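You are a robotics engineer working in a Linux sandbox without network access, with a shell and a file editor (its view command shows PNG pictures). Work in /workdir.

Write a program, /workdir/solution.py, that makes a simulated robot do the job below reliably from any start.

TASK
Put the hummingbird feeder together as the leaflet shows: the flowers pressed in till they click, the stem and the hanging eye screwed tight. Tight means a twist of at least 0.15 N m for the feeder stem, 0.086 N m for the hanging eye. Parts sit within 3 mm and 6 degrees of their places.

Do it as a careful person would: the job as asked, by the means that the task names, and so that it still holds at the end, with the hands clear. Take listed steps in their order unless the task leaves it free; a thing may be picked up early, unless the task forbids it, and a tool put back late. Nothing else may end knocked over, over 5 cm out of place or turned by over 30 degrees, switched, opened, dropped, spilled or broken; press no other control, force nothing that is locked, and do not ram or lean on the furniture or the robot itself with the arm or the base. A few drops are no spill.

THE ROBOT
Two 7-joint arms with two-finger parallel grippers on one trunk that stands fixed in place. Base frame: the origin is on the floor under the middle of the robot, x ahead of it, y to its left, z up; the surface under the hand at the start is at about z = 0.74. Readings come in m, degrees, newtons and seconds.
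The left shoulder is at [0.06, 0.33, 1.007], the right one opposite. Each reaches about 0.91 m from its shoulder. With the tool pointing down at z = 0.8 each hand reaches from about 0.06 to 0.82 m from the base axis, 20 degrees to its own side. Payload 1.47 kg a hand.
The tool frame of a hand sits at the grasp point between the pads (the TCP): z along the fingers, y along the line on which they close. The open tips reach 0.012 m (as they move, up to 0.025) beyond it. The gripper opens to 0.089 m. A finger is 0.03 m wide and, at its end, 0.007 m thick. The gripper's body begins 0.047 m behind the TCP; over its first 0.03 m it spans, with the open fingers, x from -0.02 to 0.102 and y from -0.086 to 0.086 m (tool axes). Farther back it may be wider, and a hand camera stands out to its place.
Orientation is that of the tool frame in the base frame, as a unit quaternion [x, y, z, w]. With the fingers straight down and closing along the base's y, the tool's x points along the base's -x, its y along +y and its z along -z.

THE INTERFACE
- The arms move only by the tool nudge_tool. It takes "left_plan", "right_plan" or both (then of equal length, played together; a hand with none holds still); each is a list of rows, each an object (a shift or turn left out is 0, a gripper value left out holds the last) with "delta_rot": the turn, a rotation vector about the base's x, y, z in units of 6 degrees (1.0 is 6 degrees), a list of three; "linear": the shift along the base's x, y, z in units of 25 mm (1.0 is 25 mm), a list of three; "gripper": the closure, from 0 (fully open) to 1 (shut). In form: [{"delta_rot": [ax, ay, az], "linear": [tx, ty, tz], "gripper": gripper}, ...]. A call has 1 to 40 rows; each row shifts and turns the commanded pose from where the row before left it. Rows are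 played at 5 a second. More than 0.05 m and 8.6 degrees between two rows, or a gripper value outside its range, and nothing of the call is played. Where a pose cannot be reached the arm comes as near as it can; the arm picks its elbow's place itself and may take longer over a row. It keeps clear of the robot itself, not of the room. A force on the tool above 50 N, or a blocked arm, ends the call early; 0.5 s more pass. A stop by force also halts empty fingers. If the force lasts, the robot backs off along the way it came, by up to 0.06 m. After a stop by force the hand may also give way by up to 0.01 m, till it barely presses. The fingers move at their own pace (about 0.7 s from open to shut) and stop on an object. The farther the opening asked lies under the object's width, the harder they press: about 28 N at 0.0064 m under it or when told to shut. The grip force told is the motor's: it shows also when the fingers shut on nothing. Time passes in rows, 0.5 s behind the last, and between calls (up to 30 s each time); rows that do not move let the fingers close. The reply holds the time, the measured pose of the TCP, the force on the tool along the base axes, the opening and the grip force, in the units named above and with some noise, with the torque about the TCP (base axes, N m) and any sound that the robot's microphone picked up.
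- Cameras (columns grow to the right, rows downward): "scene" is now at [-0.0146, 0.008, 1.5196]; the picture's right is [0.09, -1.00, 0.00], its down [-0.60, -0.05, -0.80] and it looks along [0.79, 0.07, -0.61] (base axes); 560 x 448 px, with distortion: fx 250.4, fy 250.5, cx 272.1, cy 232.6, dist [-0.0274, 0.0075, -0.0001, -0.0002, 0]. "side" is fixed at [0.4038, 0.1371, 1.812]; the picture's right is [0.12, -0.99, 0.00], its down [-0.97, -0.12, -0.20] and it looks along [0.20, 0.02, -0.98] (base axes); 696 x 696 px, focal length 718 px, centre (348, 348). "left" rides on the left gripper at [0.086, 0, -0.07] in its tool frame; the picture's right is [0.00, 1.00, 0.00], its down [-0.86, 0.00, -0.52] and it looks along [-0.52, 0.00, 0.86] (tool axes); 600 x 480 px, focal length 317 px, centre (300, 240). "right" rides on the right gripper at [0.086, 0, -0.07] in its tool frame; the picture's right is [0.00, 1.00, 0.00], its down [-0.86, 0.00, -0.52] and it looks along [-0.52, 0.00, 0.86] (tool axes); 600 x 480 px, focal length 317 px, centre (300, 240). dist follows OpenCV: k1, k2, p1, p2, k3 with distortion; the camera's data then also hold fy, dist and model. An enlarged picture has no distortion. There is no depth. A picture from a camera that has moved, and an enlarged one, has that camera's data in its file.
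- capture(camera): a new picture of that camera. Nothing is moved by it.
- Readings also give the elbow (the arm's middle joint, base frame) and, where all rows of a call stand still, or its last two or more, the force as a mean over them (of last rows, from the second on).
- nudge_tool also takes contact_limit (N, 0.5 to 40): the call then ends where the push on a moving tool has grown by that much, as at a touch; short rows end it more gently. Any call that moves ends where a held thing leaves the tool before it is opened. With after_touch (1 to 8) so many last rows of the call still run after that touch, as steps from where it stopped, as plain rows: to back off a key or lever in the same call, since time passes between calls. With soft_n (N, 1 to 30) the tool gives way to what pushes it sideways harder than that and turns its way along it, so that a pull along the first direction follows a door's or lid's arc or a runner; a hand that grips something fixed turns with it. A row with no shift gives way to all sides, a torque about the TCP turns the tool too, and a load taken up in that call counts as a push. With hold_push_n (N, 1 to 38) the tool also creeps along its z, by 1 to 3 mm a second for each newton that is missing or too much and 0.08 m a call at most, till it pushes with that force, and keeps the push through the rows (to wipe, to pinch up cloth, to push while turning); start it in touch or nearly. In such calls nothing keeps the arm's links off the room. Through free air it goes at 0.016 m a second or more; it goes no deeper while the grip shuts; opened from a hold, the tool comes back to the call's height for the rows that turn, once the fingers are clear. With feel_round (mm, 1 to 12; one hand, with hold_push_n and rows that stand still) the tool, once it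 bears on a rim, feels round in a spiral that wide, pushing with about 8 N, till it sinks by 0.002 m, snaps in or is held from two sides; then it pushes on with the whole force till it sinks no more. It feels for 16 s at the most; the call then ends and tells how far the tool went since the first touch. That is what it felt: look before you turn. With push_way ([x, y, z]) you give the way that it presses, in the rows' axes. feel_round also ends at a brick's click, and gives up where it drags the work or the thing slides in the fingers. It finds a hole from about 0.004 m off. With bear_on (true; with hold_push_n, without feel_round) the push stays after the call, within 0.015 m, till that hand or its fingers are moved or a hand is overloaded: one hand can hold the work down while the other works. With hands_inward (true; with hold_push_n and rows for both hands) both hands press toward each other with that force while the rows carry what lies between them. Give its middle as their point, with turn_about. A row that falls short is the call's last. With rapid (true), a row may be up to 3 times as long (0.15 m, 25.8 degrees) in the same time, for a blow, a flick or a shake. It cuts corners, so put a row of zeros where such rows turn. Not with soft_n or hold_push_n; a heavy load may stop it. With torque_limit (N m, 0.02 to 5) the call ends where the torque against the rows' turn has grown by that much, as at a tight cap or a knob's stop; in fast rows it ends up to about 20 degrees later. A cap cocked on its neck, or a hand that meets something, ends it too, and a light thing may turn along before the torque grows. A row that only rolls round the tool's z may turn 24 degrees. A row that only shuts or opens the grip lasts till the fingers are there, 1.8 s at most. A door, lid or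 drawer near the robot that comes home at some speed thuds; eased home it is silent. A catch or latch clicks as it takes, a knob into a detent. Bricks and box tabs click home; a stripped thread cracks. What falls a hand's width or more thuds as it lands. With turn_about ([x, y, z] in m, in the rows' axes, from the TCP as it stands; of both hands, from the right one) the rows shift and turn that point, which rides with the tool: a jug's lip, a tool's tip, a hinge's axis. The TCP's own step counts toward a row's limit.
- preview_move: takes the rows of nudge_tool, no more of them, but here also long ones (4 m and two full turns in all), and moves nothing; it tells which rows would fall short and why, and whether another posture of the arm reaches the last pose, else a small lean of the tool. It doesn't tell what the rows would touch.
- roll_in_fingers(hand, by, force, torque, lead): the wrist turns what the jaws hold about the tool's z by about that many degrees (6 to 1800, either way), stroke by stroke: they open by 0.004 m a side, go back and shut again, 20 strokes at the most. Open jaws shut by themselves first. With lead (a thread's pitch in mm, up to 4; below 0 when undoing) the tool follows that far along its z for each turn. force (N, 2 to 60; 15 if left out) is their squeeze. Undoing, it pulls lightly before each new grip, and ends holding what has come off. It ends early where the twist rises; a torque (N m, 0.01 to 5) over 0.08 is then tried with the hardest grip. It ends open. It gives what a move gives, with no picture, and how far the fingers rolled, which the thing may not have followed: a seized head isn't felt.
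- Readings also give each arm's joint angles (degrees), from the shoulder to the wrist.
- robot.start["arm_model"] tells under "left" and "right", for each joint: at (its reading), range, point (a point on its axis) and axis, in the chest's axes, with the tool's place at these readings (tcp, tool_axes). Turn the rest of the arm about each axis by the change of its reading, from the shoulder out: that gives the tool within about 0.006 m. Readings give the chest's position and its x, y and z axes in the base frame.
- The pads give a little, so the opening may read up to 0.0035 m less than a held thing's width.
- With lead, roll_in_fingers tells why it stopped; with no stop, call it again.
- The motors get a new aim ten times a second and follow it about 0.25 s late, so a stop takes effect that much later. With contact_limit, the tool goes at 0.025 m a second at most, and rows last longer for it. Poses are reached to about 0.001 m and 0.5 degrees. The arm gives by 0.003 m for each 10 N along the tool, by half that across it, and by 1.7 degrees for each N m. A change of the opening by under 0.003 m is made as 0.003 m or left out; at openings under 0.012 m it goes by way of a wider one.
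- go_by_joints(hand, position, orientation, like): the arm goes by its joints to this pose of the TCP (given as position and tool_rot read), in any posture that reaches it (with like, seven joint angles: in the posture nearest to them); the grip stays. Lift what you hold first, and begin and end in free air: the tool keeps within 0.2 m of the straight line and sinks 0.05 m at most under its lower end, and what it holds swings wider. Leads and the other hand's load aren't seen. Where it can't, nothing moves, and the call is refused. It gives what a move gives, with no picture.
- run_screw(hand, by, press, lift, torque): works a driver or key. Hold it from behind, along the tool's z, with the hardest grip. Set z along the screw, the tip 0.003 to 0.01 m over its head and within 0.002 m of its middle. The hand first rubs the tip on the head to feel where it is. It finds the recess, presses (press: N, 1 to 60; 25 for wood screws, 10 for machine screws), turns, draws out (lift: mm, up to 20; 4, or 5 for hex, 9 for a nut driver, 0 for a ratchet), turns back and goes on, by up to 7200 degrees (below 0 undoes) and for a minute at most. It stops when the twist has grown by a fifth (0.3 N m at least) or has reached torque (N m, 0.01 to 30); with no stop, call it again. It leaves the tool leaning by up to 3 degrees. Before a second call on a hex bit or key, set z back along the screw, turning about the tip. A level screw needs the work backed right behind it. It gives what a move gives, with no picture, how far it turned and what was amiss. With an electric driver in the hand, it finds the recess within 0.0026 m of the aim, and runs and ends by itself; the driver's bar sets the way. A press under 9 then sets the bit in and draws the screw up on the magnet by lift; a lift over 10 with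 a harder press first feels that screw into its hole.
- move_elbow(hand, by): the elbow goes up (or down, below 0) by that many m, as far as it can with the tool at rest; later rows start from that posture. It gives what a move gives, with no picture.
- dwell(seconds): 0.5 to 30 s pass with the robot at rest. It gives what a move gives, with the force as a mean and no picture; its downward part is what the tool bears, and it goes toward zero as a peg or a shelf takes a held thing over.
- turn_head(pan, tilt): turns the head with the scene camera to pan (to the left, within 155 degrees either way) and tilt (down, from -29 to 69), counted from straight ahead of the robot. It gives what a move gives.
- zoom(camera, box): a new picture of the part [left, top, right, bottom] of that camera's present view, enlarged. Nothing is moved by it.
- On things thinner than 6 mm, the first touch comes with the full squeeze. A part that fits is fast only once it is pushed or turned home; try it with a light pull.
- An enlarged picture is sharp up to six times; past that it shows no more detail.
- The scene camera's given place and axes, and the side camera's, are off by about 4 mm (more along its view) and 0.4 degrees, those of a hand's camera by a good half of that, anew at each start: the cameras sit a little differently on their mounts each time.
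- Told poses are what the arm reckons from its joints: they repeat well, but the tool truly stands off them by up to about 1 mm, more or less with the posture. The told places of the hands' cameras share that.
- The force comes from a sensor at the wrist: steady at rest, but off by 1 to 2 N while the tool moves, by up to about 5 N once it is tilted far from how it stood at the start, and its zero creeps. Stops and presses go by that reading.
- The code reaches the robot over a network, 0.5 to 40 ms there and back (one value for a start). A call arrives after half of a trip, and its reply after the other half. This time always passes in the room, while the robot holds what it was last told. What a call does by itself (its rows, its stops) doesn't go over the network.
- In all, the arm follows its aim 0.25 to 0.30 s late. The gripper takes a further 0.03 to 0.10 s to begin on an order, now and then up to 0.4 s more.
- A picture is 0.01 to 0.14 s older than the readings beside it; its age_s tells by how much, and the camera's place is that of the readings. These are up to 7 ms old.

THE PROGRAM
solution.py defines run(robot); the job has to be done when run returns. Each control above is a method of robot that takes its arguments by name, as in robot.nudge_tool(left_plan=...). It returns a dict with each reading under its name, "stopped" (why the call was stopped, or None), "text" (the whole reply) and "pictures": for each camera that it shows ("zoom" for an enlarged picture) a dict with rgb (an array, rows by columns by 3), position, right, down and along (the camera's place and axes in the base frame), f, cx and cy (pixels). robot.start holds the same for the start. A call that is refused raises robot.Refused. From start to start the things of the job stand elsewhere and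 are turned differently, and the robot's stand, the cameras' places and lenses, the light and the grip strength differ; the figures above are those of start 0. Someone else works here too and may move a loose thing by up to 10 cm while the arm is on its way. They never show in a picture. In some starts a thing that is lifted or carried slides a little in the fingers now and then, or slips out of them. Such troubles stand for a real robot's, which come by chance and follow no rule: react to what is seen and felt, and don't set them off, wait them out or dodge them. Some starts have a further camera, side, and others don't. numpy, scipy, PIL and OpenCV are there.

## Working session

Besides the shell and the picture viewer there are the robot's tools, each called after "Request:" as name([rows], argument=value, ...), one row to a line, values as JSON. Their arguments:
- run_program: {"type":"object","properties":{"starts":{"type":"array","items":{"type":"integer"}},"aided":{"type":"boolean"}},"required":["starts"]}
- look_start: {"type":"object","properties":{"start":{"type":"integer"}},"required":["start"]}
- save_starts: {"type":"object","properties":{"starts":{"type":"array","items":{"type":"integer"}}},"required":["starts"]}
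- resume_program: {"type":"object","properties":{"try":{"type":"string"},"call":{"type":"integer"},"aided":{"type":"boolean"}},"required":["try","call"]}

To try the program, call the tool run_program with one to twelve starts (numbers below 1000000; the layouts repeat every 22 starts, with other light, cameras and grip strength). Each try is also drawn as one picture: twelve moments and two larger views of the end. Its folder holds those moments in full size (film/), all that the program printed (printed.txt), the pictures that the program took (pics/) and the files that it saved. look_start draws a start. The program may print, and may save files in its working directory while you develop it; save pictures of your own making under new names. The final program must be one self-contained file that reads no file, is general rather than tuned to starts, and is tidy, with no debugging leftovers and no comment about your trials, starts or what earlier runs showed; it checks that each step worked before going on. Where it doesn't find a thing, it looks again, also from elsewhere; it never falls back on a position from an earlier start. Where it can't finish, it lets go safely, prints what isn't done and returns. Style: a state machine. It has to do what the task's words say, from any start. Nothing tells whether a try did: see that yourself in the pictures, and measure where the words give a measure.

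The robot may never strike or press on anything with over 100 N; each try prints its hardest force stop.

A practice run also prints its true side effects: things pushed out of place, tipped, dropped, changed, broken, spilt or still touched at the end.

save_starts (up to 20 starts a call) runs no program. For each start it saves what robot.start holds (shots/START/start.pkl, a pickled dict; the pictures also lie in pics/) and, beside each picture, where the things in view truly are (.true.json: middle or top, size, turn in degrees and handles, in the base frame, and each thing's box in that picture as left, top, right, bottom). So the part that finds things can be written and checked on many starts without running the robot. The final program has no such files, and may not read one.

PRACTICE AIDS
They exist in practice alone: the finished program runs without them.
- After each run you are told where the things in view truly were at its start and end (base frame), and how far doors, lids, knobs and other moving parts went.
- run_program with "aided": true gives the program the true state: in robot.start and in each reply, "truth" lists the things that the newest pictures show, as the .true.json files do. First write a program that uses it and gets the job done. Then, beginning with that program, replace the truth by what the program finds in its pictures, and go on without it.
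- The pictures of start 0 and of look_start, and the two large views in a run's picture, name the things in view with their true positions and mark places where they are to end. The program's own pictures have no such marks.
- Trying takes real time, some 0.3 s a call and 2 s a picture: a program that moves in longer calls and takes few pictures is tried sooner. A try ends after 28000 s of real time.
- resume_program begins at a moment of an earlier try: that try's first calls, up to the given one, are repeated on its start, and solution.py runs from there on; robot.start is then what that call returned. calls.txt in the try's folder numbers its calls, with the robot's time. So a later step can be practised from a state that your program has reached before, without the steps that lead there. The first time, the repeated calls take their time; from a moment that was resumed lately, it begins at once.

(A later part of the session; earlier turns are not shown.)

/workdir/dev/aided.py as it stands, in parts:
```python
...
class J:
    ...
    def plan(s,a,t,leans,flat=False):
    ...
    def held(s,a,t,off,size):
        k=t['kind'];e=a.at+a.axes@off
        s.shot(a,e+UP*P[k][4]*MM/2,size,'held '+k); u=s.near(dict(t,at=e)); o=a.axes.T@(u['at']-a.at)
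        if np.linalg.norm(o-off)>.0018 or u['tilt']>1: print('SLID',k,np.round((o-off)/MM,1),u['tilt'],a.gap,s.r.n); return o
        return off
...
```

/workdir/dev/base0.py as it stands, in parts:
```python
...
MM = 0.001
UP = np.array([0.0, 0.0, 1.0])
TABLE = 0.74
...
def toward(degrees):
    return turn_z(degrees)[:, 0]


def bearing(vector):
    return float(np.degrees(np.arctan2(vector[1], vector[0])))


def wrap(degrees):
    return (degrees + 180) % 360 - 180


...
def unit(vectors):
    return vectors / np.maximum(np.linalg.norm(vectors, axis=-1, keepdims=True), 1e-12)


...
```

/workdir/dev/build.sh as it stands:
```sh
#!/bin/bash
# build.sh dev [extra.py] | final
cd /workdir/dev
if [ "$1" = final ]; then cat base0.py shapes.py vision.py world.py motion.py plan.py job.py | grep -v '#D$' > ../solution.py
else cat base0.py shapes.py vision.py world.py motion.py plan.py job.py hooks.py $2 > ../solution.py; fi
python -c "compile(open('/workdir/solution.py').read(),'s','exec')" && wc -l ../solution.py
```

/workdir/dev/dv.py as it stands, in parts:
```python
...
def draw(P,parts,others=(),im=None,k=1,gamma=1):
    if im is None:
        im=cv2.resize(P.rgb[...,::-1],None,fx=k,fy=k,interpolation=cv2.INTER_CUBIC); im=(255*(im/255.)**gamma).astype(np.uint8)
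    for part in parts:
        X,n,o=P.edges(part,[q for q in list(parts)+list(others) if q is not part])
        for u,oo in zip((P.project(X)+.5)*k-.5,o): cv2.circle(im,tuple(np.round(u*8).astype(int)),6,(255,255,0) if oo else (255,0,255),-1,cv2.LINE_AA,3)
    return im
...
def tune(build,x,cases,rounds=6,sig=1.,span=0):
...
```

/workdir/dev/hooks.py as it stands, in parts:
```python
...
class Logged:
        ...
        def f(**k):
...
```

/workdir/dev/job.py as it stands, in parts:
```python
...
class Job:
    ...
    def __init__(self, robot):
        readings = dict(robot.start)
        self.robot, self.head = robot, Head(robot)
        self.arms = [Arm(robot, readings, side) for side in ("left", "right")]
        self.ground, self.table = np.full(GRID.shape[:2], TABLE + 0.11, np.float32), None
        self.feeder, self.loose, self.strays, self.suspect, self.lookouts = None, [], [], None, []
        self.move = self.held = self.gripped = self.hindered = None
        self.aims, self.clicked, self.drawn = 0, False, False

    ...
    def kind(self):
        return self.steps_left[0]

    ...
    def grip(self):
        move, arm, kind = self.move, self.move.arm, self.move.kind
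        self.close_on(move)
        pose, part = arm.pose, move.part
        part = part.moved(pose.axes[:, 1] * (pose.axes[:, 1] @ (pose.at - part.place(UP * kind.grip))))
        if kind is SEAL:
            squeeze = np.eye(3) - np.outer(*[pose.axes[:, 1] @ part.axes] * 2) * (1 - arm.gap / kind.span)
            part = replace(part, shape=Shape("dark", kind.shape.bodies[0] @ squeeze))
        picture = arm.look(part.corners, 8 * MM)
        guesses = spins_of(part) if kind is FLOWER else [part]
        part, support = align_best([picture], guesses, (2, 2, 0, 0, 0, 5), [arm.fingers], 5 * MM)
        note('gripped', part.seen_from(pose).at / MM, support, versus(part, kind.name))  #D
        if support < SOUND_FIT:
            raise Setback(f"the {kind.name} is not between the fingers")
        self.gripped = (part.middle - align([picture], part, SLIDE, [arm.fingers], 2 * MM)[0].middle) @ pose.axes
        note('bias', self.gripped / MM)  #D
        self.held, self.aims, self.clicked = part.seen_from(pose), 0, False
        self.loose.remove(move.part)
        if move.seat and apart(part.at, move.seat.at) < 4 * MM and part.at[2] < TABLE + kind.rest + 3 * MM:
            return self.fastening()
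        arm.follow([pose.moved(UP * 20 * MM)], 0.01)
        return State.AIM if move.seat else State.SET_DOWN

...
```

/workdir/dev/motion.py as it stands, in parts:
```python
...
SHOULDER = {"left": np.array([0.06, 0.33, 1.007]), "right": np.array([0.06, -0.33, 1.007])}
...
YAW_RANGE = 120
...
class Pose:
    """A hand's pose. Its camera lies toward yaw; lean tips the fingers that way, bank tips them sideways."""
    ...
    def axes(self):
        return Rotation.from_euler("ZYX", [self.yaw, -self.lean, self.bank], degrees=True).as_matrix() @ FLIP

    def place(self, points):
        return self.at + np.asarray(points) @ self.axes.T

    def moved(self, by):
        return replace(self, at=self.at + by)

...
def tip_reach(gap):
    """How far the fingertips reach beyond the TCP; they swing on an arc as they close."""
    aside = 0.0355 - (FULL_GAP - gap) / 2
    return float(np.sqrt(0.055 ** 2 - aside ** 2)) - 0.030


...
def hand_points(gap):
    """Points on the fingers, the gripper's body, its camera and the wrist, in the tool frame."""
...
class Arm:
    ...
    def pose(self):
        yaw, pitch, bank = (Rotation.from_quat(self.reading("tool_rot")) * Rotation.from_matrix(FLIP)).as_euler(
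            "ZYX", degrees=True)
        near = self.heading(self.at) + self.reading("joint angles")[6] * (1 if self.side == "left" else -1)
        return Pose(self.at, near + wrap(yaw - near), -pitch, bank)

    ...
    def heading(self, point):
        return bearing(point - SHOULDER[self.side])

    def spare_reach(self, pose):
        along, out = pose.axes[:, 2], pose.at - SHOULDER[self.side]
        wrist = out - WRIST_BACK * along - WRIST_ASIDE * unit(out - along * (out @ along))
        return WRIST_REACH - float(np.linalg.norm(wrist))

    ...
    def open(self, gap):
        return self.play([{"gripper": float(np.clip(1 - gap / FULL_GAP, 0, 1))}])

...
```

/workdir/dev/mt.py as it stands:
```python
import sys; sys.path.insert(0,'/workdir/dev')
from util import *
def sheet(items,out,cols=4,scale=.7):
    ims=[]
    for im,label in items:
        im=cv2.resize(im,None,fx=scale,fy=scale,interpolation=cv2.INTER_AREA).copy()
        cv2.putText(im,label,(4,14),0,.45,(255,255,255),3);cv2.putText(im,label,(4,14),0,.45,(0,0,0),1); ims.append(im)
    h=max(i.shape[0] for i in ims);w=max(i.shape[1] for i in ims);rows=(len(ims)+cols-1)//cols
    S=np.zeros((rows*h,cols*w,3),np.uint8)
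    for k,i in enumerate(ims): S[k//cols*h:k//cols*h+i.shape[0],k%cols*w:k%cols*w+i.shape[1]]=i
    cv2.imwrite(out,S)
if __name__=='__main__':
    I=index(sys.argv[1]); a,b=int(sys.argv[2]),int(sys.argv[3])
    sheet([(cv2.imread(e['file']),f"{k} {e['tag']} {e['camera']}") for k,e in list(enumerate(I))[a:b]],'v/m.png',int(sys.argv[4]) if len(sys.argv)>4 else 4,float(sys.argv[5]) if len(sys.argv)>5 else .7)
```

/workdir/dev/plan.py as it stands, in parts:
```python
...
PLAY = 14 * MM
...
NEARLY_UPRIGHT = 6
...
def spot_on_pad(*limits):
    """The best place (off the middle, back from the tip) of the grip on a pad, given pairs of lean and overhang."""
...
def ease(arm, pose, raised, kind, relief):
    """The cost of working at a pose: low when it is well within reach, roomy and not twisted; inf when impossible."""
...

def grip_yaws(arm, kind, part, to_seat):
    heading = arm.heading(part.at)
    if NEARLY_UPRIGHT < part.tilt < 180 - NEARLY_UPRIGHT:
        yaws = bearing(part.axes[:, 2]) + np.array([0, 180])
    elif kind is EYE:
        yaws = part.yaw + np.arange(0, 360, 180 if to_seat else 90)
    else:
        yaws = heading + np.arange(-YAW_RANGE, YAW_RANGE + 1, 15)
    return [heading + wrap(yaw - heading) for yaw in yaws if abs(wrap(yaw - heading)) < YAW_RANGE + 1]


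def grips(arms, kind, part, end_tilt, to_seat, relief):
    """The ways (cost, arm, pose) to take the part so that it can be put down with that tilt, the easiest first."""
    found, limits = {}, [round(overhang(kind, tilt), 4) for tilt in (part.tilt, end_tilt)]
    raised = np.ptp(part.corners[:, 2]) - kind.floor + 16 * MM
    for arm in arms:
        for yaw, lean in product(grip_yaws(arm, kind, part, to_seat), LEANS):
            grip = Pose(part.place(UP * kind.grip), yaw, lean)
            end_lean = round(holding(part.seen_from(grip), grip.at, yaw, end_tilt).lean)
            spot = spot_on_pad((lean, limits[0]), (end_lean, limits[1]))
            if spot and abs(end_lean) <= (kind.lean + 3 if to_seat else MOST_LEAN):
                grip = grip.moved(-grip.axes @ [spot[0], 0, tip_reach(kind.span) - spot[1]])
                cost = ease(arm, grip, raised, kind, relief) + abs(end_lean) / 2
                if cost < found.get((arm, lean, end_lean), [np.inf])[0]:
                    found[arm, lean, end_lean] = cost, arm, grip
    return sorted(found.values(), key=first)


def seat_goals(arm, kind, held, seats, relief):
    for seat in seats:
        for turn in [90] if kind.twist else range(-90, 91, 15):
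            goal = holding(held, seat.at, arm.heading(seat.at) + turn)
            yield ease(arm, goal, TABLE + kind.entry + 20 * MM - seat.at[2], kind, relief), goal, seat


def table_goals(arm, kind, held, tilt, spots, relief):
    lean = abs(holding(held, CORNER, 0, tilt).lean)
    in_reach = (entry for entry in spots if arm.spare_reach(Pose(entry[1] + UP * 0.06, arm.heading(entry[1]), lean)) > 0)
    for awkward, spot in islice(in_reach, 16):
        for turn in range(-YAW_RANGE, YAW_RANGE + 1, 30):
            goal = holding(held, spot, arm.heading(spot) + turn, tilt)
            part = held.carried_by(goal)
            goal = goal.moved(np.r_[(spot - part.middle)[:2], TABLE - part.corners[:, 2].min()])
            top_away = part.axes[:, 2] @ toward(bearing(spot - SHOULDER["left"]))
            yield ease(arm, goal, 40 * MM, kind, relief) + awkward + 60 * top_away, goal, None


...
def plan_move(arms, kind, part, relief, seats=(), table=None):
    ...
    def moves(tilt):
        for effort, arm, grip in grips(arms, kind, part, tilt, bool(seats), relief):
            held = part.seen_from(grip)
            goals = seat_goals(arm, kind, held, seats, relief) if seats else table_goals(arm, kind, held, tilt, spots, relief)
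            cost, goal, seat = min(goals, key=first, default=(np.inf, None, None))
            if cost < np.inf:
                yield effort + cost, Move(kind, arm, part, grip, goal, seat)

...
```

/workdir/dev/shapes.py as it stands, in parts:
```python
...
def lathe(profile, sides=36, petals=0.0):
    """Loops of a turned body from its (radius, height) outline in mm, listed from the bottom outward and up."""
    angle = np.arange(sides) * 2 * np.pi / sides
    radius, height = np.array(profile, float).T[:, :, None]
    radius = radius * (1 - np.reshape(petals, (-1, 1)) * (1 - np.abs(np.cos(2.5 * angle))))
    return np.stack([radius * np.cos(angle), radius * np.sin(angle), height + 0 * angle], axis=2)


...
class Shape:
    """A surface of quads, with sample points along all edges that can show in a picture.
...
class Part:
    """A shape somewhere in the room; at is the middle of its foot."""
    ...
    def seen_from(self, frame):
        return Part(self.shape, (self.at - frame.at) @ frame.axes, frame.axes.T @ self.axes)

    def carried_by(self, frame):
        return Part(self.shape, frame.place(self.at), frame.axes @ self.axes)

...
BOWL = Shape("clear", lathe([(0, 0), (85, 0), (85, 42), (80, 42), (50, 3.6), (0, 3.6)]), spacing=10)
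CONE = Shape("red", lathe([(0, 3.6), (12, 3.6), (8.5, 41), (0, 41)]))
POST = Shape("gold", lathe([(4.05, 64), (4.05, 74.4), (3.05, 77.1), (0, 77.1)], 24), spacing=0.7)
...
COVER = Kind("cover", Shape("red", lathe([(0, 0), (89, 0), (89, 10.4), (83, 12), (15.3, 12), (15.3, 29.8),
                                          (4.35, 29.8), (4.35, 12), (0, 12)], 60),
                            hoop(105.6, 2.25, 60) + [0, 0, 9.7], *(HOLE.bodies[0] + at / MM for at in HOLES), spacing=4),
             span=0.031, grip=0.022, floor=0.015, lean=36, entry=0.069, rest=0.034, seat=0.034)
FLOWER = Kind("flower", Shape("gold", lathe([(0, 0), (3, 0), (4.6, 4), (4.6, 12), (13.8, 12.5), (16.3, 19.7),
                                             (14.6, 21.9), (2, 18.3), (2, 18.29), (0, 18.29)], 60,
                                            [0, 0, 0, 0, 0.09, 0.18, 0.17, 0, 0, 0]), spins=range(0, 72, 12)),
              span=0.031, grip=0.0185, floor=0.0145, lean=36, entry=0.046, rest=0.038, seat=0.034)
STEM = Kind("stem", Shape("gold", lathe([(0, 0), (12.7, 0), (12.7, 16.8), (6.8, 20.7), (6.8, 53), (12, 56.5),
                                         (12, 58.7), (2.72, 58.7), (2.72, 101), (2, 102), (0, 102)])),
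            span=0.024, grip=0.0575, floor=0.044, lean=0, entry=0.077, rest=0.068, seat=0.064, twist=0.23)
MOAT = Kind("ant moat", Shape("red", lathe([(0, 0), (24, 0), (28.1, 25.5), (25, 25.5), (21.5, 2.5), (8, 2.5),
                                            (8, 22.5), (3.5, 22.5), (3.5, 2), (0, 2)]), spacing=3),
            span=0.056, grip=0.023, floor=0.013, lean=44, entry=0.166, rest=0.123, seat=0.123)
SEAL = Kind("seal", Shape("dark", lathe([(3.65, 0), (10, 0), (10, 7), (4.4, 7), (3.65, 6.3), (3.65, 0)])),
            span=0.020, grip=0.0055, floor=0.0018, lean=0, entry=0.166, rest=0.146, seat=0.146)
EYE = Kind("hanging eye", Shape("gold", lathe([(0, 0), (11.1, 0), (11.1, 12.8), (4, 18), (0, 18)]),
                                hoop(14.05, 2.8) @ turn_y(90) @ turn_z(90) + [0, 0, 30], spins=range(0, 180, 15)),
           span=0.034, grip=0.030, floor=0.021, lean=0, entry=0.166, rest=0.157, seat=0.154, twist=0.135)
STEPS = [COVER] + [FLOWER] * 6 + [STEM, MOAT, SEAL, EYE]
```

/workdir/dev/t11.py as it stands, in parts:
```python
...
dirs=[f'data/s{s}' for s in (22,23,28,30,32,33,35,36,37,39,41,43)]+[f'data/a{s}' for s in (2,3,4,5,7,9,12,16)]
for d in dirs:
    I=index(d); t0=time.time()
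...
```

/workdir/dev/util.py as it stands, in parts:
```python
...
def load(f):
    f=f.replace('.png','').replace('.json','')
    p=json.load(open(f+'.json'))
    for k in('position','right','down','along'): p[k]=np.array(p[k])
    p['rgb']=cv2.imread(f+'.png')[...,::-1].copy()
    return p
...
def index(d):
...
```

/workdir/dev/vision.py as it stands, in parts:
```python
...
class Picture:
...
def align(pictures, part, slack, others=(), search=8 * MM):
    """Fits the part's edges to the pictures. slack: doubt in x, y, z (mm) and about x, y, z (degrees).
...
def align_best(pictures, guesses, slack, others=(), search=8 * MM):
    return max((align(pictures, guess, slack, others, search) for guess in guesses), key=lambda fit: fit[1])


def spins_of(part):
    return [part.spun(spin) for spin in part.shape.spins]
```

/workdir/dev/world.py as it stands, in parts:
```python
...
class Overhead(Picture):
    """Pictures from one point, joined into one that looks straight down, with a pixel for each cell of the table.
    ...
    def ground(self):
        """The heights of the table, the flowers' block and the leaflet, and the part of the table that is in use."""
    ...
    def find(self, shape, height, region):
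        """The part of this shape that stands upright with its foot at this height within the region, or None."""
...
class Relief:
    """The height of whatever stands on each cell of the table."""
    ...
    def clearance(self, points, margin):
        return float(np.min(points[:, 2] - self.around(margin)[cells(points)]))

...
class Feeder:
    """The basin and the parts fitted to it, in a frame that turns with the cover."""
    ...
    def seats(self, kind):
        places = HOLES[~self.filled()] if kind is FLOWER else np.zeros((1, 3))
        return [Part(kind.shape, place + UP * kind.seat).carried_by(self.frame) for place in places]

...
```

```bash
cd /workdir; cat > dev/t12.py <<'E'
from dv import *
import time
class FakeArm(Arm):
    def __init__(s,side): s.side=side
    def can_follow(s,poses): return True
arms=[FakeArm('left'),FakeArm('right')]
d='data/s39'
I=index(d)
V=Overhead([Picture(load(e['file'])) for e in I[1:3]]); ground,table=V.ground()
fd=Feeder(V.find(CONE,TABLE,table).at); loose=[]
for k in (COVER,MOAT,*[FLOWER]*6,STEM,EYE,SEAL): loose.append(V.find(k.shape,TABLE+.006*(k is FLOWER),table))
part=loose[-2]; print(fd.at,part.at,part.yaw)
for k in STEPS[:-1]: fd.fitted.append(fd.seats(k)[0].seen_from(fd.frame))
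R=Relief(ground,fd.parts); kind=EYE
cv2.imwrite('v/m.png',np.hstack([V.rgb[::-1,::-1,::-1],cv2.applyColorMap(np.clip((R.heights[::-1,::-1]-TABLE)*2000,0,255).astype(np.uint8),2)]))
for arm in arms:
 print(arm.heading(part.at))
 for yaw in grip_yaws(arm,EYE,part,False):
  for lean in (40,48,56,64,72):
    grip=Pose(part.place(UP*kind.grip),yaw,lean)
    spot=spot_on_pad((lean,.009),(lean,.009))
    if spot is None: print(arm.side,lean,None); continue
    grip = grip.moved(-grip.axes @ [spot[0], 0, tip_reach(kind.span) - spot[1]])
    pts=grip.place(hand_points(kind.span+PLAY))
    print(arm.side,round(yaw),lean,np.array(spot)/MM,round(arm.spare_reach(grip),3),round(pts[:,2].min(),3),[round(R.clearance(pts,m*MM)/MM,1) for m in (3,6,9,15)])
E
python dev/t12.py
```

```text
[0.66 0.14 0.74] [ 0.89 -0.14  0.74] 59.99999999999999
-29.686934226203007
left 60 40 [-8.5   6.25] -0.247 0.762 [22.2, 22.2, 22.2, 22.2]
left 60 48 [-9.    6.75] -0.253 0.762 [22.0, 22.0, 22.0, 22.0]
left 60 56 [-9.5   7.75] -0.259 0.762 [21.9, 21.9, 21.9, 21.9]
left 60 64 [-10.    10.25] -0.267 0.762 [21.7, 21.7, 21.7, 21.7]
left 60 72 [-10.   13.5] -0.274 0.756 [15.9, 15.9, 15.9, 15.9]
left -120 40 [-8.5   6.25] -0.248 0.762 [-158.1, -160.1, -160.1, -182.4]
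left -120 48 [-9.    6.75] -0.255 0.762 [-179.4, -179.8, -191.8, -199.8]
left -120 56 [-9.5   7.75] -0.262 0.762 [-202.7, -214.7, -216.7, -223.7]
left -120 64 [-10.    10.25] -0.269 0.762 [-227.0, -235.0, -235.0, -239.7]
left -120 72 [-10.   13.5] -0.277 0.756 [-246.9, -253.9, -253.9, -256.3]
left -30 40 [-8.5   6.25] -0.091 0.762 [22.2, 22.2, 22.2, 22.2]
left -30 48 [-9.    6.75] -0.076 0.762 [22.0, 22.0, 22.0, 22.0]
left -30 56 [-9.5   7.75] -0.068 0.762 [21.9, 21.9, 21.9, 21.9]
left -30 64 [-10.    10.25] -0.069 0.762 [21.7, 21.7, 21.7, 21.7]
left -30 72 [-10.   13.5] -0.077 0.756 [15.9, 15.9, 15.9, 15.9]
12.852609458249912
right 60 40 [-8.5   6.25] -0.034 0.762 [22.2, 22.2, 22.2, 22.2]
right 60 48 [-9.    6.75] -0.023 0.762 [22.0, 22.0, 22.0, 22.0]
right 60 56 [-9.5   7.75] -0.016 0.762 [21.9, 21.9, 21.9, 21.9]
right 60 64 [-10.    10.25] -0.013 0.762 [21.7, 21.7, 21.7, 21.7]
right 60 72 [-10.   13.5] -0.014 0.756 [15.9, 15.9, 15.9, 15.9]
right -30 40 [-8.5   6.25] -0.026 0.762 [22.2, 22.2, 22.2, 22.2]
right -30 48 [-9.    6.75] -0.014 0.762 [22.0, 22.0, 22.0, 22.0]
right -30 56 [-9.5   7.75] -0.006 0.762 [21.9, 21.9, 21.9, 21.9]
right -30 64 [-10.    10.25] -0.002 0.762 [21.7, 21.7, 21.7, 21.7]
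right -30 72 [-10.   13.5] -0.002 0.756 [15.9, 15.9, 15.9, 15.9]
```

View /workdir/v/m.png

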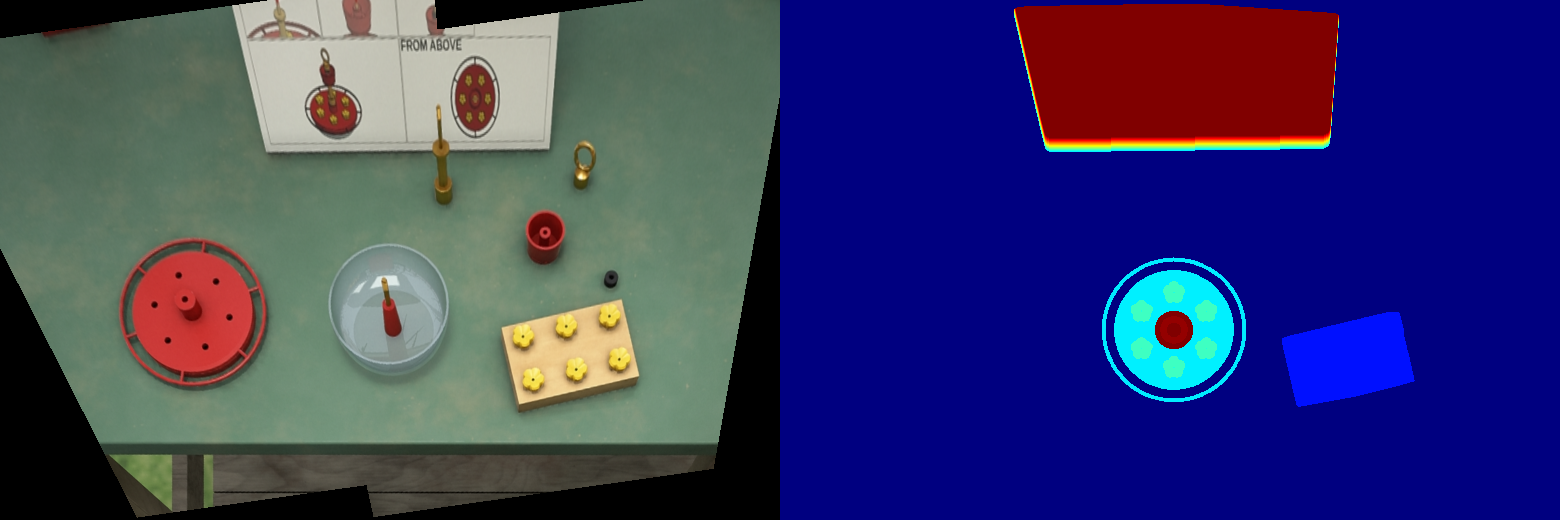

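```bash
cd /workdir; python - <<'E'
s=open('dev/plan.py').read()
a=s.index('def grip_yaws('); b=s.index('def grips(')
s=s[:a]+'''def grip_yaws(arm, kind, part, to_seat):
    """The hand's yaws at which it can shut on the part, each with a cost for being askew."""
    heading = arm.heading(part.at)
    if NEARLY_UPRIGHT < part.tilt < 180 - NEARLY_UPRIGHT:
        yaws = [(bearing(part.axes[:, 2]) + turn, 0) for turn in (0, 180)]
    elif kind is EYE and to_seat:
        yaws = [(part.yaw + turn, 0) for turn in (0, 180)]
    elif kind is EYE:
        yaws = [(part.yaw + turn + askew, 2 * abs(askew)) for turn in range(0, 360, 90) for askew in range(-24, 25, 12)]
    else:
        yaws = [(heading + turn, 0) for turn in range(-YAW_RANGE, YAW_RANGE + 1, 15)]
    return [(heading + wrap(yaw - heading), cost) for yaw, cost in yaws if abs(wrap(yaw - heading)) < YAW_RANGE + 1]


'''+s[b:]
s=s.replace("for yaw, lean in product(grip_yaws","for (yaw, askew), lean in product(grip_yaws")
s=s.replace("relief) + abs(end_lean) / 2\n","relief) + abs(end_lean) / 2 + askew\n")
s=s.replace('''            top_away = part.axes[:, 2] @ toward(bearing(spot - SHOULDER["left"]))
            yield ease(arm, goal, 40 * MM, kind, relief) + awkward + 60 * top_away, goal, None
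''','''            cost = ease(arm, goal, 40 * MM, kind, relief) + awkward
            if tilt:
                cost += 60 * part.axes[:, 2] @ toward(left.heading(spot))
            elif kind is EYE and cost < np.inf:
                cost += min(ease(left, Pose(spot + UP * kind.grip, yaw), 40 * MM, kind, relief)
                            for yaw, _ in grip_yaws(left, kind, held.carried_by(goal), True))
            yield cost, goal, None
''')
s=s.replace("def table_goals(arm, kind, held, tilt, spots, relief):\n",'''def table_goals(arm, left, kind, held, tilt, spots, relief):
    """Ways to put the held part down with that tilt so that the left hand takes it well afterwards."""
''')
s=s.replace('''            goals = seat_goals(arm, kind, held, seats, relief) if seats else table_goals(arm, kind, held, tilt, spots, relief)
''','''            goals = (seat_goals(arm, kind, held, seats, relief) if seats
                     else table_goals(arm, arms[0], kind, held, tilt, spots, relief))
''')
open('dev/plan.py','w').write(s)
s=open('dev/job.py').read()
s=s.replace("guesses = spins_of(part) if kind is FLOWER else [part]","guesses = spins_of(part) if kind is FLOWER or part.tilt < NEARLY_UPRIGHT else [part]")
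s=s.replace("self.move = self.held = self.gripped = self.hindered = None","self.move = self.held = self.gripped = self.hindered = self.sighted = None")
open('dev/job.py','w').write(s)
E
sed -i 's/^for d in dirs:/for d in sys.argv[1:] or dirs:/' dev/t11.py; time python dev/t11.py data/s39 data/s41 data/s22 data/a7 data/s33 2>&1 | cut -c1-330; dev/build.sh dev
```

```text
data/s39 0.634 cov:l0 flo:l0 flo:l0 flo:l0 flo:r0 flo:l8 flo:r16 ste:l36>[0.74 0.29] ste:l0 moa:r16 sea:r0>[0.55 0.01] sea:l0 eye:r44>[0.55 0.01] eye:l0 5s
data/s41 0.678 cov:l0 draw[-0.07  0.02] flo:l0 flo:l0 flo:l0 flo:l0 flo:l-4 flo:l8 ste:r4>[0.67 0.01] ste:l0 moa:r28 sea:r28>[0.55 0.04] sea:l0 eye:r0>[0.55 0.03] eye:l0 5s
data/s22 0.625 cov:l0 flo:l0 flo:l0 flo:l0 flo:l0 flo:l0 flo:l8 ste:l20>[0.74 0.28] ste:l0 moa:r16 sea:r0>[0.53 0.05] sea:l0 eye:r16>[0.55 0.26] eye:l0 5s
data/a7 0.657 cov:l0 draw[-0.04  0.02] flo:l0 flo:l0 flo:l0 flo:l4 flo:l8 flo:r4 ste:l36>[0.74 0.31] ste:l0 moa:r20 sea:r0>[0.55 0.03] sea:l0 eye:r52>[0.55 0.03] eye:l0 5s
data/s33 0.654 cov:l0 flo:l0 flo:l0 flo:l0 flo:l4 flo:l12 flo:l16 ste:l36>[0.55 0.05] ste:l0 moa:r24 sea:r0>[0.55 0.05] sea:l0 eye:r32>[0.55 0.05] eye:l0 5s
1517 ../solution.py
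real	0m24.056s
user	0m23.914s
sys	0m0.176s
```

Request:
run_program(starts=[0,1], aided=true)

```text
start 0: the program ran to its end; ended at 120 s after 62 calls; force stops 0; side effects: none; picture: runs/016_start0/film.png
truly, at the start (base frame, m): feeder basin middle [0.663, 0.133, 0.778], turned -88.0 degrees; feeder cover middle [0.654, 0.436, 0.755], turned -80.0 degrees; ant moat middle [0.813, -0.096, 0.753], turned -86.0 degrees; moat seal middle [0.705, -0.142, 0.744], turned -108.0 degrees; feeder flower middle [0.565, -0.013, 0.757], turned -83.0 degrees; feeder flower middle [0.573, -0.077, 0.757], turned -83.0 degrees; feeder flower middle [0.58, -0.14, 0.757], turned -83.0 degrees; feeder flower middle [0.629, -0.006, 0.757], turned -83.0 degrees; feeder flower middle [0.636, -0.069, 0.757], turned -83.0 degrees; feeder flower middle [0.644, -0.133, 0.757], turned -83.0 degrees; feeder stem middle [0.804, 0.016, 0.791], turned -55.0 degrees; hanging eye middle [0.814, -0.166, 0.764], turned -123.0 degrees; flower block middle [0.605, -0.073, 0.749], turned -83.0 degrees
truly, at the end (base frame, m): feeder basin middle [0.663, 0.133, 0.778], turned -88.0 degrees; feeder cover middle [0.654, 0.436, 0.755], turned -80.0 degrees; ant moat middle [0.813, -0.096, 0.753], turned -86.0 degrees; moat seal middle [0.705, -0.142, 0.744], turned -108.0 degrees; feeder flower middle [0.565, -0.013, 0.757], turned -83.0 degrees; feeder flower middle [0.573, -0.077, 0.757], turned -83.0 degrees; feeder flower middle [0.58, -0.14, 0.757], turned -83.0 degrees; feeder flower middle [0.629, -0.006, 0.757], turned -83.0 degrees; feeder flower middle [0.636, -0.069, 0.757], turned -83.0 degrees; feeder flower middle [0.644, -0.133, 0.757], turned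 -83.0 degrees; feeder stem middle [0.804, 0.016, 0.791], turned -55.0 degrees; hanging eye middle [0.814, -0.166, 0.764], turned -123.0 degrees

start 1: the program ran to its end; ended at 114 s after 62 calls; force stops 0; side effects: none; picture: runs/016_start1/film.png
truly, at the start (base frame, m): feeder basin middle [0.651, 0.167, 0.778], turned -84.0 degrees; feeder cover middle [0.633, 0.433, 0.755], turned -81.0 degrees; ant moat middle [0.756, -0.095, 0.753], turned -93.0 degrees; moat seal middle [0.745, -0.177, 0.744], turned -88.0 degrees; feeder flower middle [0.603, 0.018, 0.757], turned -87.0 degrees; feeder flower middle [0.606, -0.046, 0.757], turned -87.0 degrees; feeder flower middle [0.609, -0.11, 0.757], turned -87.0 degrees; feeder flower middle [0.667, 0.021, 0.757], turned -87.0 degrees; feeder flower middle [0.67, -0.043, 0.757], turned -87.0 degrees; feeder flower middle [0.673, -0.107, 0.757], turned -87.0 degrees; feeder stem middle [0.795, -0.016, 0.791], turned -99.0 degrees; hanging eye middle [0.856, -0.172, 0.764], turned -86.0 degrees; flower block middle [0.638, -0.044, 0.749], turned -87.0 degrees
truly, at the end (base frame, m): feeder basin middle [0.651, 0.167, 0.778], turned -84.0 degrees; feeder cover middle [0.633, 0.433, 0.755], turned -81.0 degrees; ant moat middle [0.756, -0.095, 0.753], turned -93.0 degrees; moat seal middle [0.745, -0.177, 0.744], turned -88.0 degrees; feeder flower middle [0.603, 0.018, 0.757], turned -87.0 degrees; feeder flower middle [0.606, -0.046, 0.757], turned -87.0 degrees; feeder flower middle [0.609, -0.11, 0.757], turned -87.0 degrees; feeder flower middle [0.667, 0.021, 0.757], turned -87.0 degrees; feeder flower middle [0.67, -0.043, 0.757], turned -87.0 degrees; feeder flower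 middle [0.673, -0.107, 0.757], turned -87.0 degrees; feeder stem middle [0.795, -0.016, 0.791], turned -99.0 degrees; hanging eye middle [0.856, -0.172, 0.764], turned -86.0 degrees
```

```bash
cd /workdir; head -c 2500 runs/016_start0/printed.txt; echo; head -c 1000 runs/016_start1/printed.txt; python dev/mt.py runs/016_start0 0 8 4 .6
```

```text
SURVEY n=2 t=1
     stock ((cover [0.6566 0.4391 0.7400] 0.920) (ant moat [0.8178 -0.0945 0.7400] 0.860) (flower [0.6480 -0.1320 0.7460] 0.930) (flower [0.5833 -0.1395 0.7460] 0.920) (flower [0.6324 -0.0047 0.7460] 0.910) (flower [0.6403 -0.0691 0.7460] 0.890) (flower [0.5754 -0.0752 0.7460] 0.890) (flower [0.5674 -0.0121 0.7460] 0.850) (stem [0.8091 0.0176 0.7400] 0.980) (hanging eye [0.8202 -0.1662 0.7400] 0.880) (seal [0.7080 -0.1425 0.7400] 0.880)) ()
LOCATE n=6 t=13
     basin [0.6648 0.1327 0.7400] 0.346
Setback in LOCATE: the basin's post is not where it was
RECOVER n=11 t=21
SURVEY n=11 t=21
     stock ((cover [0.6568 0.4392 0.7400] 0.920) (ant moat [0.8177 -0.0961 0.7400] 0.860) (flower [0.6481 -0.1321 0.7460] 0.920) (flower [0.5833 -0.1397 0.7460] 0.910) (flower [0.6324 -0.0046 0.7460] 0.910) (flower [0.6402 -0.0677 0.7460] 0.890) (flower [0.5754 -0.0752 0.7460] 0.880) (flower [0.5689 -0.0122 0.7460] 0.850) (stem [0.8092 0.0176 0.7400] 0.970) (hanging eye [0.8202 -0.1664 0.7400] 0.880) (seal [0.7082 -0.1418 0.7400] 0.910)) ()
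LOCATE n=14 t=25
     basin [0.6650 0.1328 0.7400] 0.346
Setback in LOCATE: the basin's post is not where it was
RECOVER n=16 t=30
SURVEY n=16 t=30
     stock ((cover [0.6567 0.4391 0.7400] 0.920) (ant moat [0.8176 -0.0962 0.7400] 0.860) (flower [0.6480 -0.1321 0.7460] 0.920) (flower [0.5833 -0.1397 0.7460] 0.910) (flower [0.6324 -0.0048 0.7460] 0.910) (flower [0.6402 -0.0678 0.7460] 0.890) (flower [0.5754 -0.0768 0.7460] 0.880) (flower [0.5674 -0.0123 0.7460] 0.850) (stem [0.8095 0.0175 0.7400] 0.950) (hanging eye [0.8216 -0.1665 0.7400] 0.870) (seal [0.7082 -0.1419 0.7400] 0.890)) ()
LOCATE n=19 t=35
     basin [0.6646 0.1328 0.7400] 0.318
Setback in LOCATE: the basin's post is not where it was
RECOVER n=21 t=40
SURVEY n=21 t=40
     stock ((cover [0.6566 0.4391 0.7400] 0.920) (ant moat [0.8178 -0.0962 0.7400] 0.860) (flower [0.6481 -0.1321 0.7460] 0.920) (flower [0.6324 -0.0048 0.7460] 0.910) (flower [0.5833 -0.1397 0.7460] 0.910) (flower [0.6402 -0.0692 0.7460] 0.890) (flower [0.5755 -0.0768 0.7460] 0.880) (flower [0.5675 -0.0123 0.7460] 0.850) (stem [0.8094 0.0175 0.7400] 0.960) (hanging eye [0.8200 -0.1664 0.7400] 0.880) (seal [0.7079 -0.1427 0.7400] 0.870)) ()
LOCATE n=24 t=44
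     basin [0.6647 0.1328 0.7400] 0.346
Setback in LOCATE: the basin's post is not where it was
RECOVER n=26 t=49
SURVEY n=26 t=49
     stock ((cover [0.6568 0.4392 0.7400] 0.920) (ant moat [0.8177 -0.0961 0.7400] 0.860) (flower [0.6480 -0.1320 
SURVEY n=2 t=1
     stock ((cover [0.6277 0.4287 0.7400] 0.900) (ant moat [0.7513 -0.0963 0.7400] 0.810) (flower [0.6676 -0.1070 0.7460] 0.890) (flower [0.6612 0.0200 0.7460] 0.880) (flower [0.6032 -0.1099 0.7460] 0.880) (flower [0.6644 -0.0442 0.7460] 0.870) (flower [0.6001 -0.0471 0.7460] 0.860) (flower [0.5971 0.0169 0.7460] 0.850) (stem [0.7871 -0.0172 0.7400] 0.930) (hanging eye [0.8500 -0.1733 0.7400] 0.820) (seal [0.7390 -0.1767 0.7400] 0.880)) ()
LOCATE n=6 t=13
     basin [0.6523 0.1661 0.7400] 0.336
Setback in LOCATE: the basin's post is not where it was
RECOVER n=11 t=21
SURVEY n=11 t=21
     stock ((cover [0.6279 0.4287 0.7400] 0.890) (ant moat [0.7495 -0.0962 0.7400] 0.820) (flower [0.6676 -0.1070 0.7460] 0.890) (flower [0.6033 -0.1098 0.7460] 0.890) (flower [0.6614 0.0200 0.7460] 0.870) (flower [0.6645 -0.0443 0.7460] 0.870) (flower [0.6002 -0.0470 0.7460] 0.870) (flower [0.5973 0.0170 0.7460] 0.850) (stem [0.7873 -0.0171 0.7400] 0.930) (hanging eye [0.8502 -0.1734 0.7400
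```

View /workdir/v/m.png

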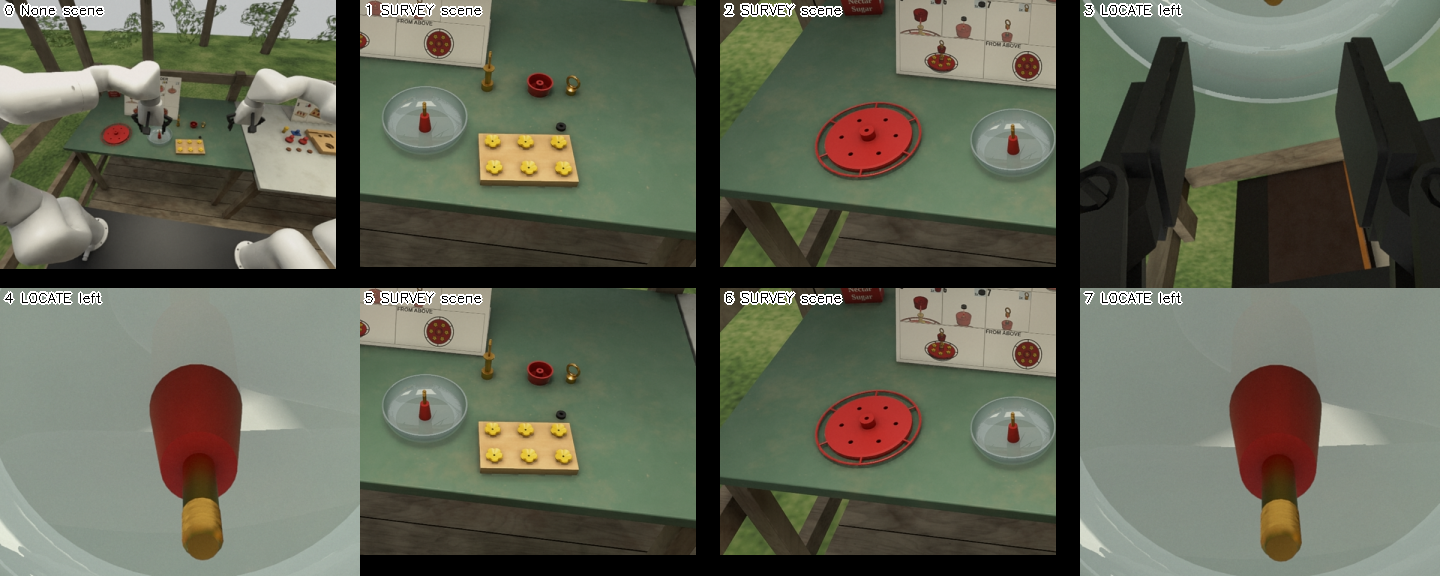

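```bash
cd /workdir; mkdir -p data/b0 data/b1; for s in 0 1; do cp runs/016_start$s/log.pkl data/b$s/; mkdir -p data/b$s/pics; ls runs/016_start$s/pics | head -24 | while read f; do cp runs/016_start$s/pics/$f data/b$s/pics/; done; done
cat >> dev/dv.py <<'E'
class RArm(Arm):
    def __init__(s,e): s.side=e['camera']; s.readings=e['rd']
def cal(I,side):
    "camera offset from the first finger picture of that side"
    e=next(e for e in I if e['camera']==side); a=RArm(e); P=Picture(load(e['file'])); f=a.fingers; ray=unit(f.middle-P.eye)
    seen,q=align_best([P],[f.moved(ray*MM*k) for k in (0,-4,4)],(4,4,4,0,0,0))
    return (f.at-seen.at)@f.axes,q
def pic(I,k,off=None):
    e=I[k]; a=RArm(e)
    if off is None: off=cal(I,e['camera'])[0]
    return Picture(load(e['file']),a.pose.axes@off),a
def true_of(e,name):
    return [t for t in e['truth'] if t['name'].endswith(name)]
E
cat > dev/t13.py <<'E'
from dv import *
ims=[];cases=[]
for d in ('data/b0','data/b1'):
    I=index(d); print(cal(I,'left'))
    for k in (4,7):
        P,a=pic(I,k); t=true_of(I[k],'basin')[0]; at=np.r_[t['centre'][:2],TABLE]
        post,q=align([P],Part(POST,at),(8,8,0,0,0,0),[],.006); print((post.at-at)/MM,q)
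        ims.append((draw(P,[post,replace(post,shape=CONE)]),''))
        cases.append(dict(P=P,part=post,slack=(0,0,0,0,0,0),search=.001))
sheet(ims,'v/m.png',2,1)
tune(lambda x,_:Shape('red',lathe([(0,x[0]),(x[1],x[0]),(x[2],x[3]),(0,x[3])])),[3.6,12,8.5,41],cases,8,3,.003)
E
python dev/t13.py
```

```text
(array([-0., -0.,  0.]), 0.5771812080536913)
[ 0.59 -0.65 -0.  ] 0.546875
[ 0.82 -0.55 -0.  ] 0.59375
(array([ 0.,  0., -0.]), 0.5335570469798657)
[ 0.41 -1.28 -0.  ] 0.5303030303030303
[ 0.17 -1.3  -0.  ] 0.5757575757575758
0 q 0.03 [ 2.97 12.    8.79 40.99]
1 q 0.03 [ 2.5  12.    8.96 41.37]
2 q 0.16 [ 1.97 12.    9.03 41.55]
3 q 0.28 [ 1.24 12.    9.06 41.59]
4 q 0.25 [ 0.46 12.    9.08 41.57]
5 q 0.29 [ 0.08 12.    9.09 41.55]
6 q 0.34 [-0.04 12.    9.1  41.53]
7 q 0.34 [-0.09 12.    9.1  41.52]
sd [0.12 0.95 0.03 0.11]
```

View /workdir/v/m.png

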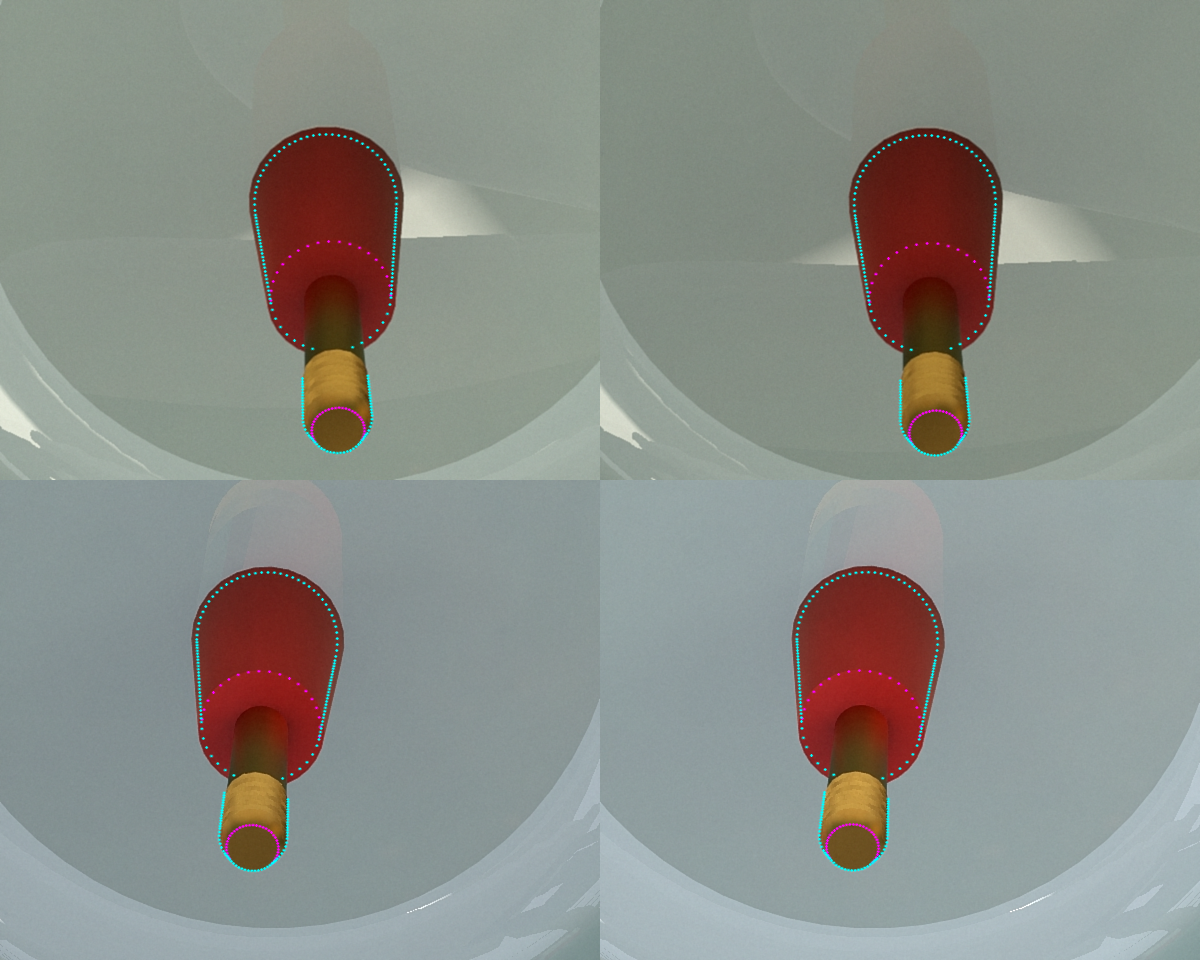

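```bash
cd /workdir; sed -i 's/\[3.6,12,8.5,41\],cases,8,3,.003/[3.6,12.8,9.1,41.5],cases,6,1,.002/' dev/t13.py; python dev/t13.py | tail -4
```

```text
3 q 0.77 [ 3.38 12.92  8.99 41.76]
4 q 0.79 [ 3.37 12.93  8.99 41.78]
5 q 0.79 [ 3.38 12.93  8.98 41.79]
sd [0.12 0.02 0.02 0.09]
```

```bash
cd /workdir; sed -i 's/lathe(\[(0, 3.6), (12, 3.6), (8.5, 41), (0, 41)\])/lathe([(0, 3.4), (12.93, 3.4), (9, 41.8), (0, 41.8)])/' dev/shapes.py; grep -n CONE dev/shapes.py; sed -i "s/        note('stock'.*/        note('stock', len(self.loose), min([getattr(p, 'likeness', 1) for p in self.loose] + [1.0]), self.strays)  #D/" dev/job.py; dev/build.sh dev
```

```text
97:CONE = Shape("red", lathe([(0, 3.4), (12.93, 3.4), (9, 41.8), (0, 41.8)]))
1517 ../solution.py
```

Request:
run_program(starts=[0,1], aided=true)

```text
start 0: the program ran to its end; ended at 372 s after 276 calls; force stops 0; side effects: none; picture: runs/017_start0/film.png
truly, at the start (base frame, m): feeder basin middle [0.663, 0.133, 0.778], turned -88.0 degrees; feeder cover middle [0.654, 0.436, 0.755], turned -80.0 degrees; ant moat middle [0.813, -0.096, 0.753], turned -86.0 degrees; moat seal middle [0.705, -0.142, 0.744], turned -108.0 degrees; feeder flower middle [0.565, -0.013, 0.757], turned -83.0 degrees; feeder flower middle [0.573, -0.077, 0.757], turned -83.0 degrees; feeder flower middle [0.58, -0.14, 0.757], turned -83.0 degrees; feeder flower middle [0.629, -0.006, 0.757], turned -83.0 degrees; feeder flower middle [0.636, -0.069, 0.757], turned -83.0 degrees; feeder flower middle [0.644, -0.133, 0.757], turned -83.0 degrees; feeder stem middle [0.804, 0.016, 0.791], turned -55.0 degrees; hanging eye middle [0.814, -0.166, 0.764], turned -123.0 degrees; flower block middle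 [0.605, -0.073, 0.749], turned -83.0 degrees
truly, at the end (base frame, m): feeder basin middle [0.663, 0.134, 0.778], turned -88.0 degrees; feeder cover middle [0.663, 0.135, 0.789], turned -108.0 degrees; ant moat middle [0.813, -0.096, 0.753], turned -86.0 degrees; moat seal middle [0.705, -0.142, 0.744], turned -108.0 degrees; feeder flower middle [0.565, -0.013, 0.757], turned -83.0 degrees; feeder flower middle [0.573, -0.077, 0.757], turned -83.0 degrees; feeder flower middle [0.58, -0.14, 0.757], turned -83.0 degrees; feeder flower middle [0.629, -0.006, 0.757], turned -83.0 degrees; feeder flower middle [0.636, -0.069, 0.757], turned -83.0 degrees; feeder flower middle [0.644, -0.133, 0.757], turned -83.0 degrees; feeder stem middle [0.804, 0.016, 0.791], turned -55.0 degrees; hanging eye middle [0.814, -0.166, 0.764], turned -123.0 degrees

start 1: the program ran to its end; ended at 537 s after 346 calls; force stops 0; side effects: none; picture: runs/017_start1/film.png
truly, at the start (base frame, m): feeder basin middle [0.651, 0.167, 0.778], turned -84.0 degrees; feeder cover middle [0.633, 0.433, 0.755], turned -81.0 degrees; ant moat middle [0.756, -0.095, 0.753], turned -93.0 degrees; moat seal middle [0.745, -0.177, 0.744], turned -88.0 degrees; feeder flower middle [0.603, 0.018, 0.757], turned -87.0 degrees; feeder flower middle [0.606, -0.046, 0.757], turned -87.0 degrees; feeder flower middle [0.609, -0.11, 0.757], turned -87.0 degrees; feeder flower middle [0.667, 0.021, 0.757], turned -87.0 degrees; feeder flower middle [0.67, -0.043, 0.757], turned -87.0 degrees; feeder flower middle [0.673, -0.107, 0.757], turned -87.0 degrees; feeder stem middle [0.795, -0.016, 0.791], turned -99.0 degrees; hanging eye middle [0.856, -0.172, 0.764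], turned -86.0 degrees; flower block middle [0.638, -0.044, 0.749], turned -87.0 degrees
truly, at the end (base frame, m): feeder basin middle [0.651, 0.167, 0.778], turned -84.0 degrees; feeder cover middle [0.652, 0.167, 0.789], turned -109.0 degrees; ant moat middle [0.756, -0.095, 0.753], turned -93.0 degrees; moat seal middle [0.745, -0.177, 0.744], turned -88.0 degrees; feeder flower middle [0.688, 0.181, 0.797], turned -6.0 degrees; feeder flower middle [0.607, -0.05, 0.757], turned -87.0 degrees; feeder flower middle [0.61, -0.114, 0.757], turned -87.0 degrees; feeder flower middle [0.667, 0.017, 0.757], turned -87.0 degrees; feeder flower middle [0.67, -0.047, 0.757], turned -87.0 degrees; feeder flower middle [0.674, -0.111, 0.757], turned -87.0 degrees; feeder stem middle [0.795, -0.016, 0.791], turned -99.0 degrees; hanging eye middle [0.856, -0.172, 0.764], turned -86.0 degrees
```

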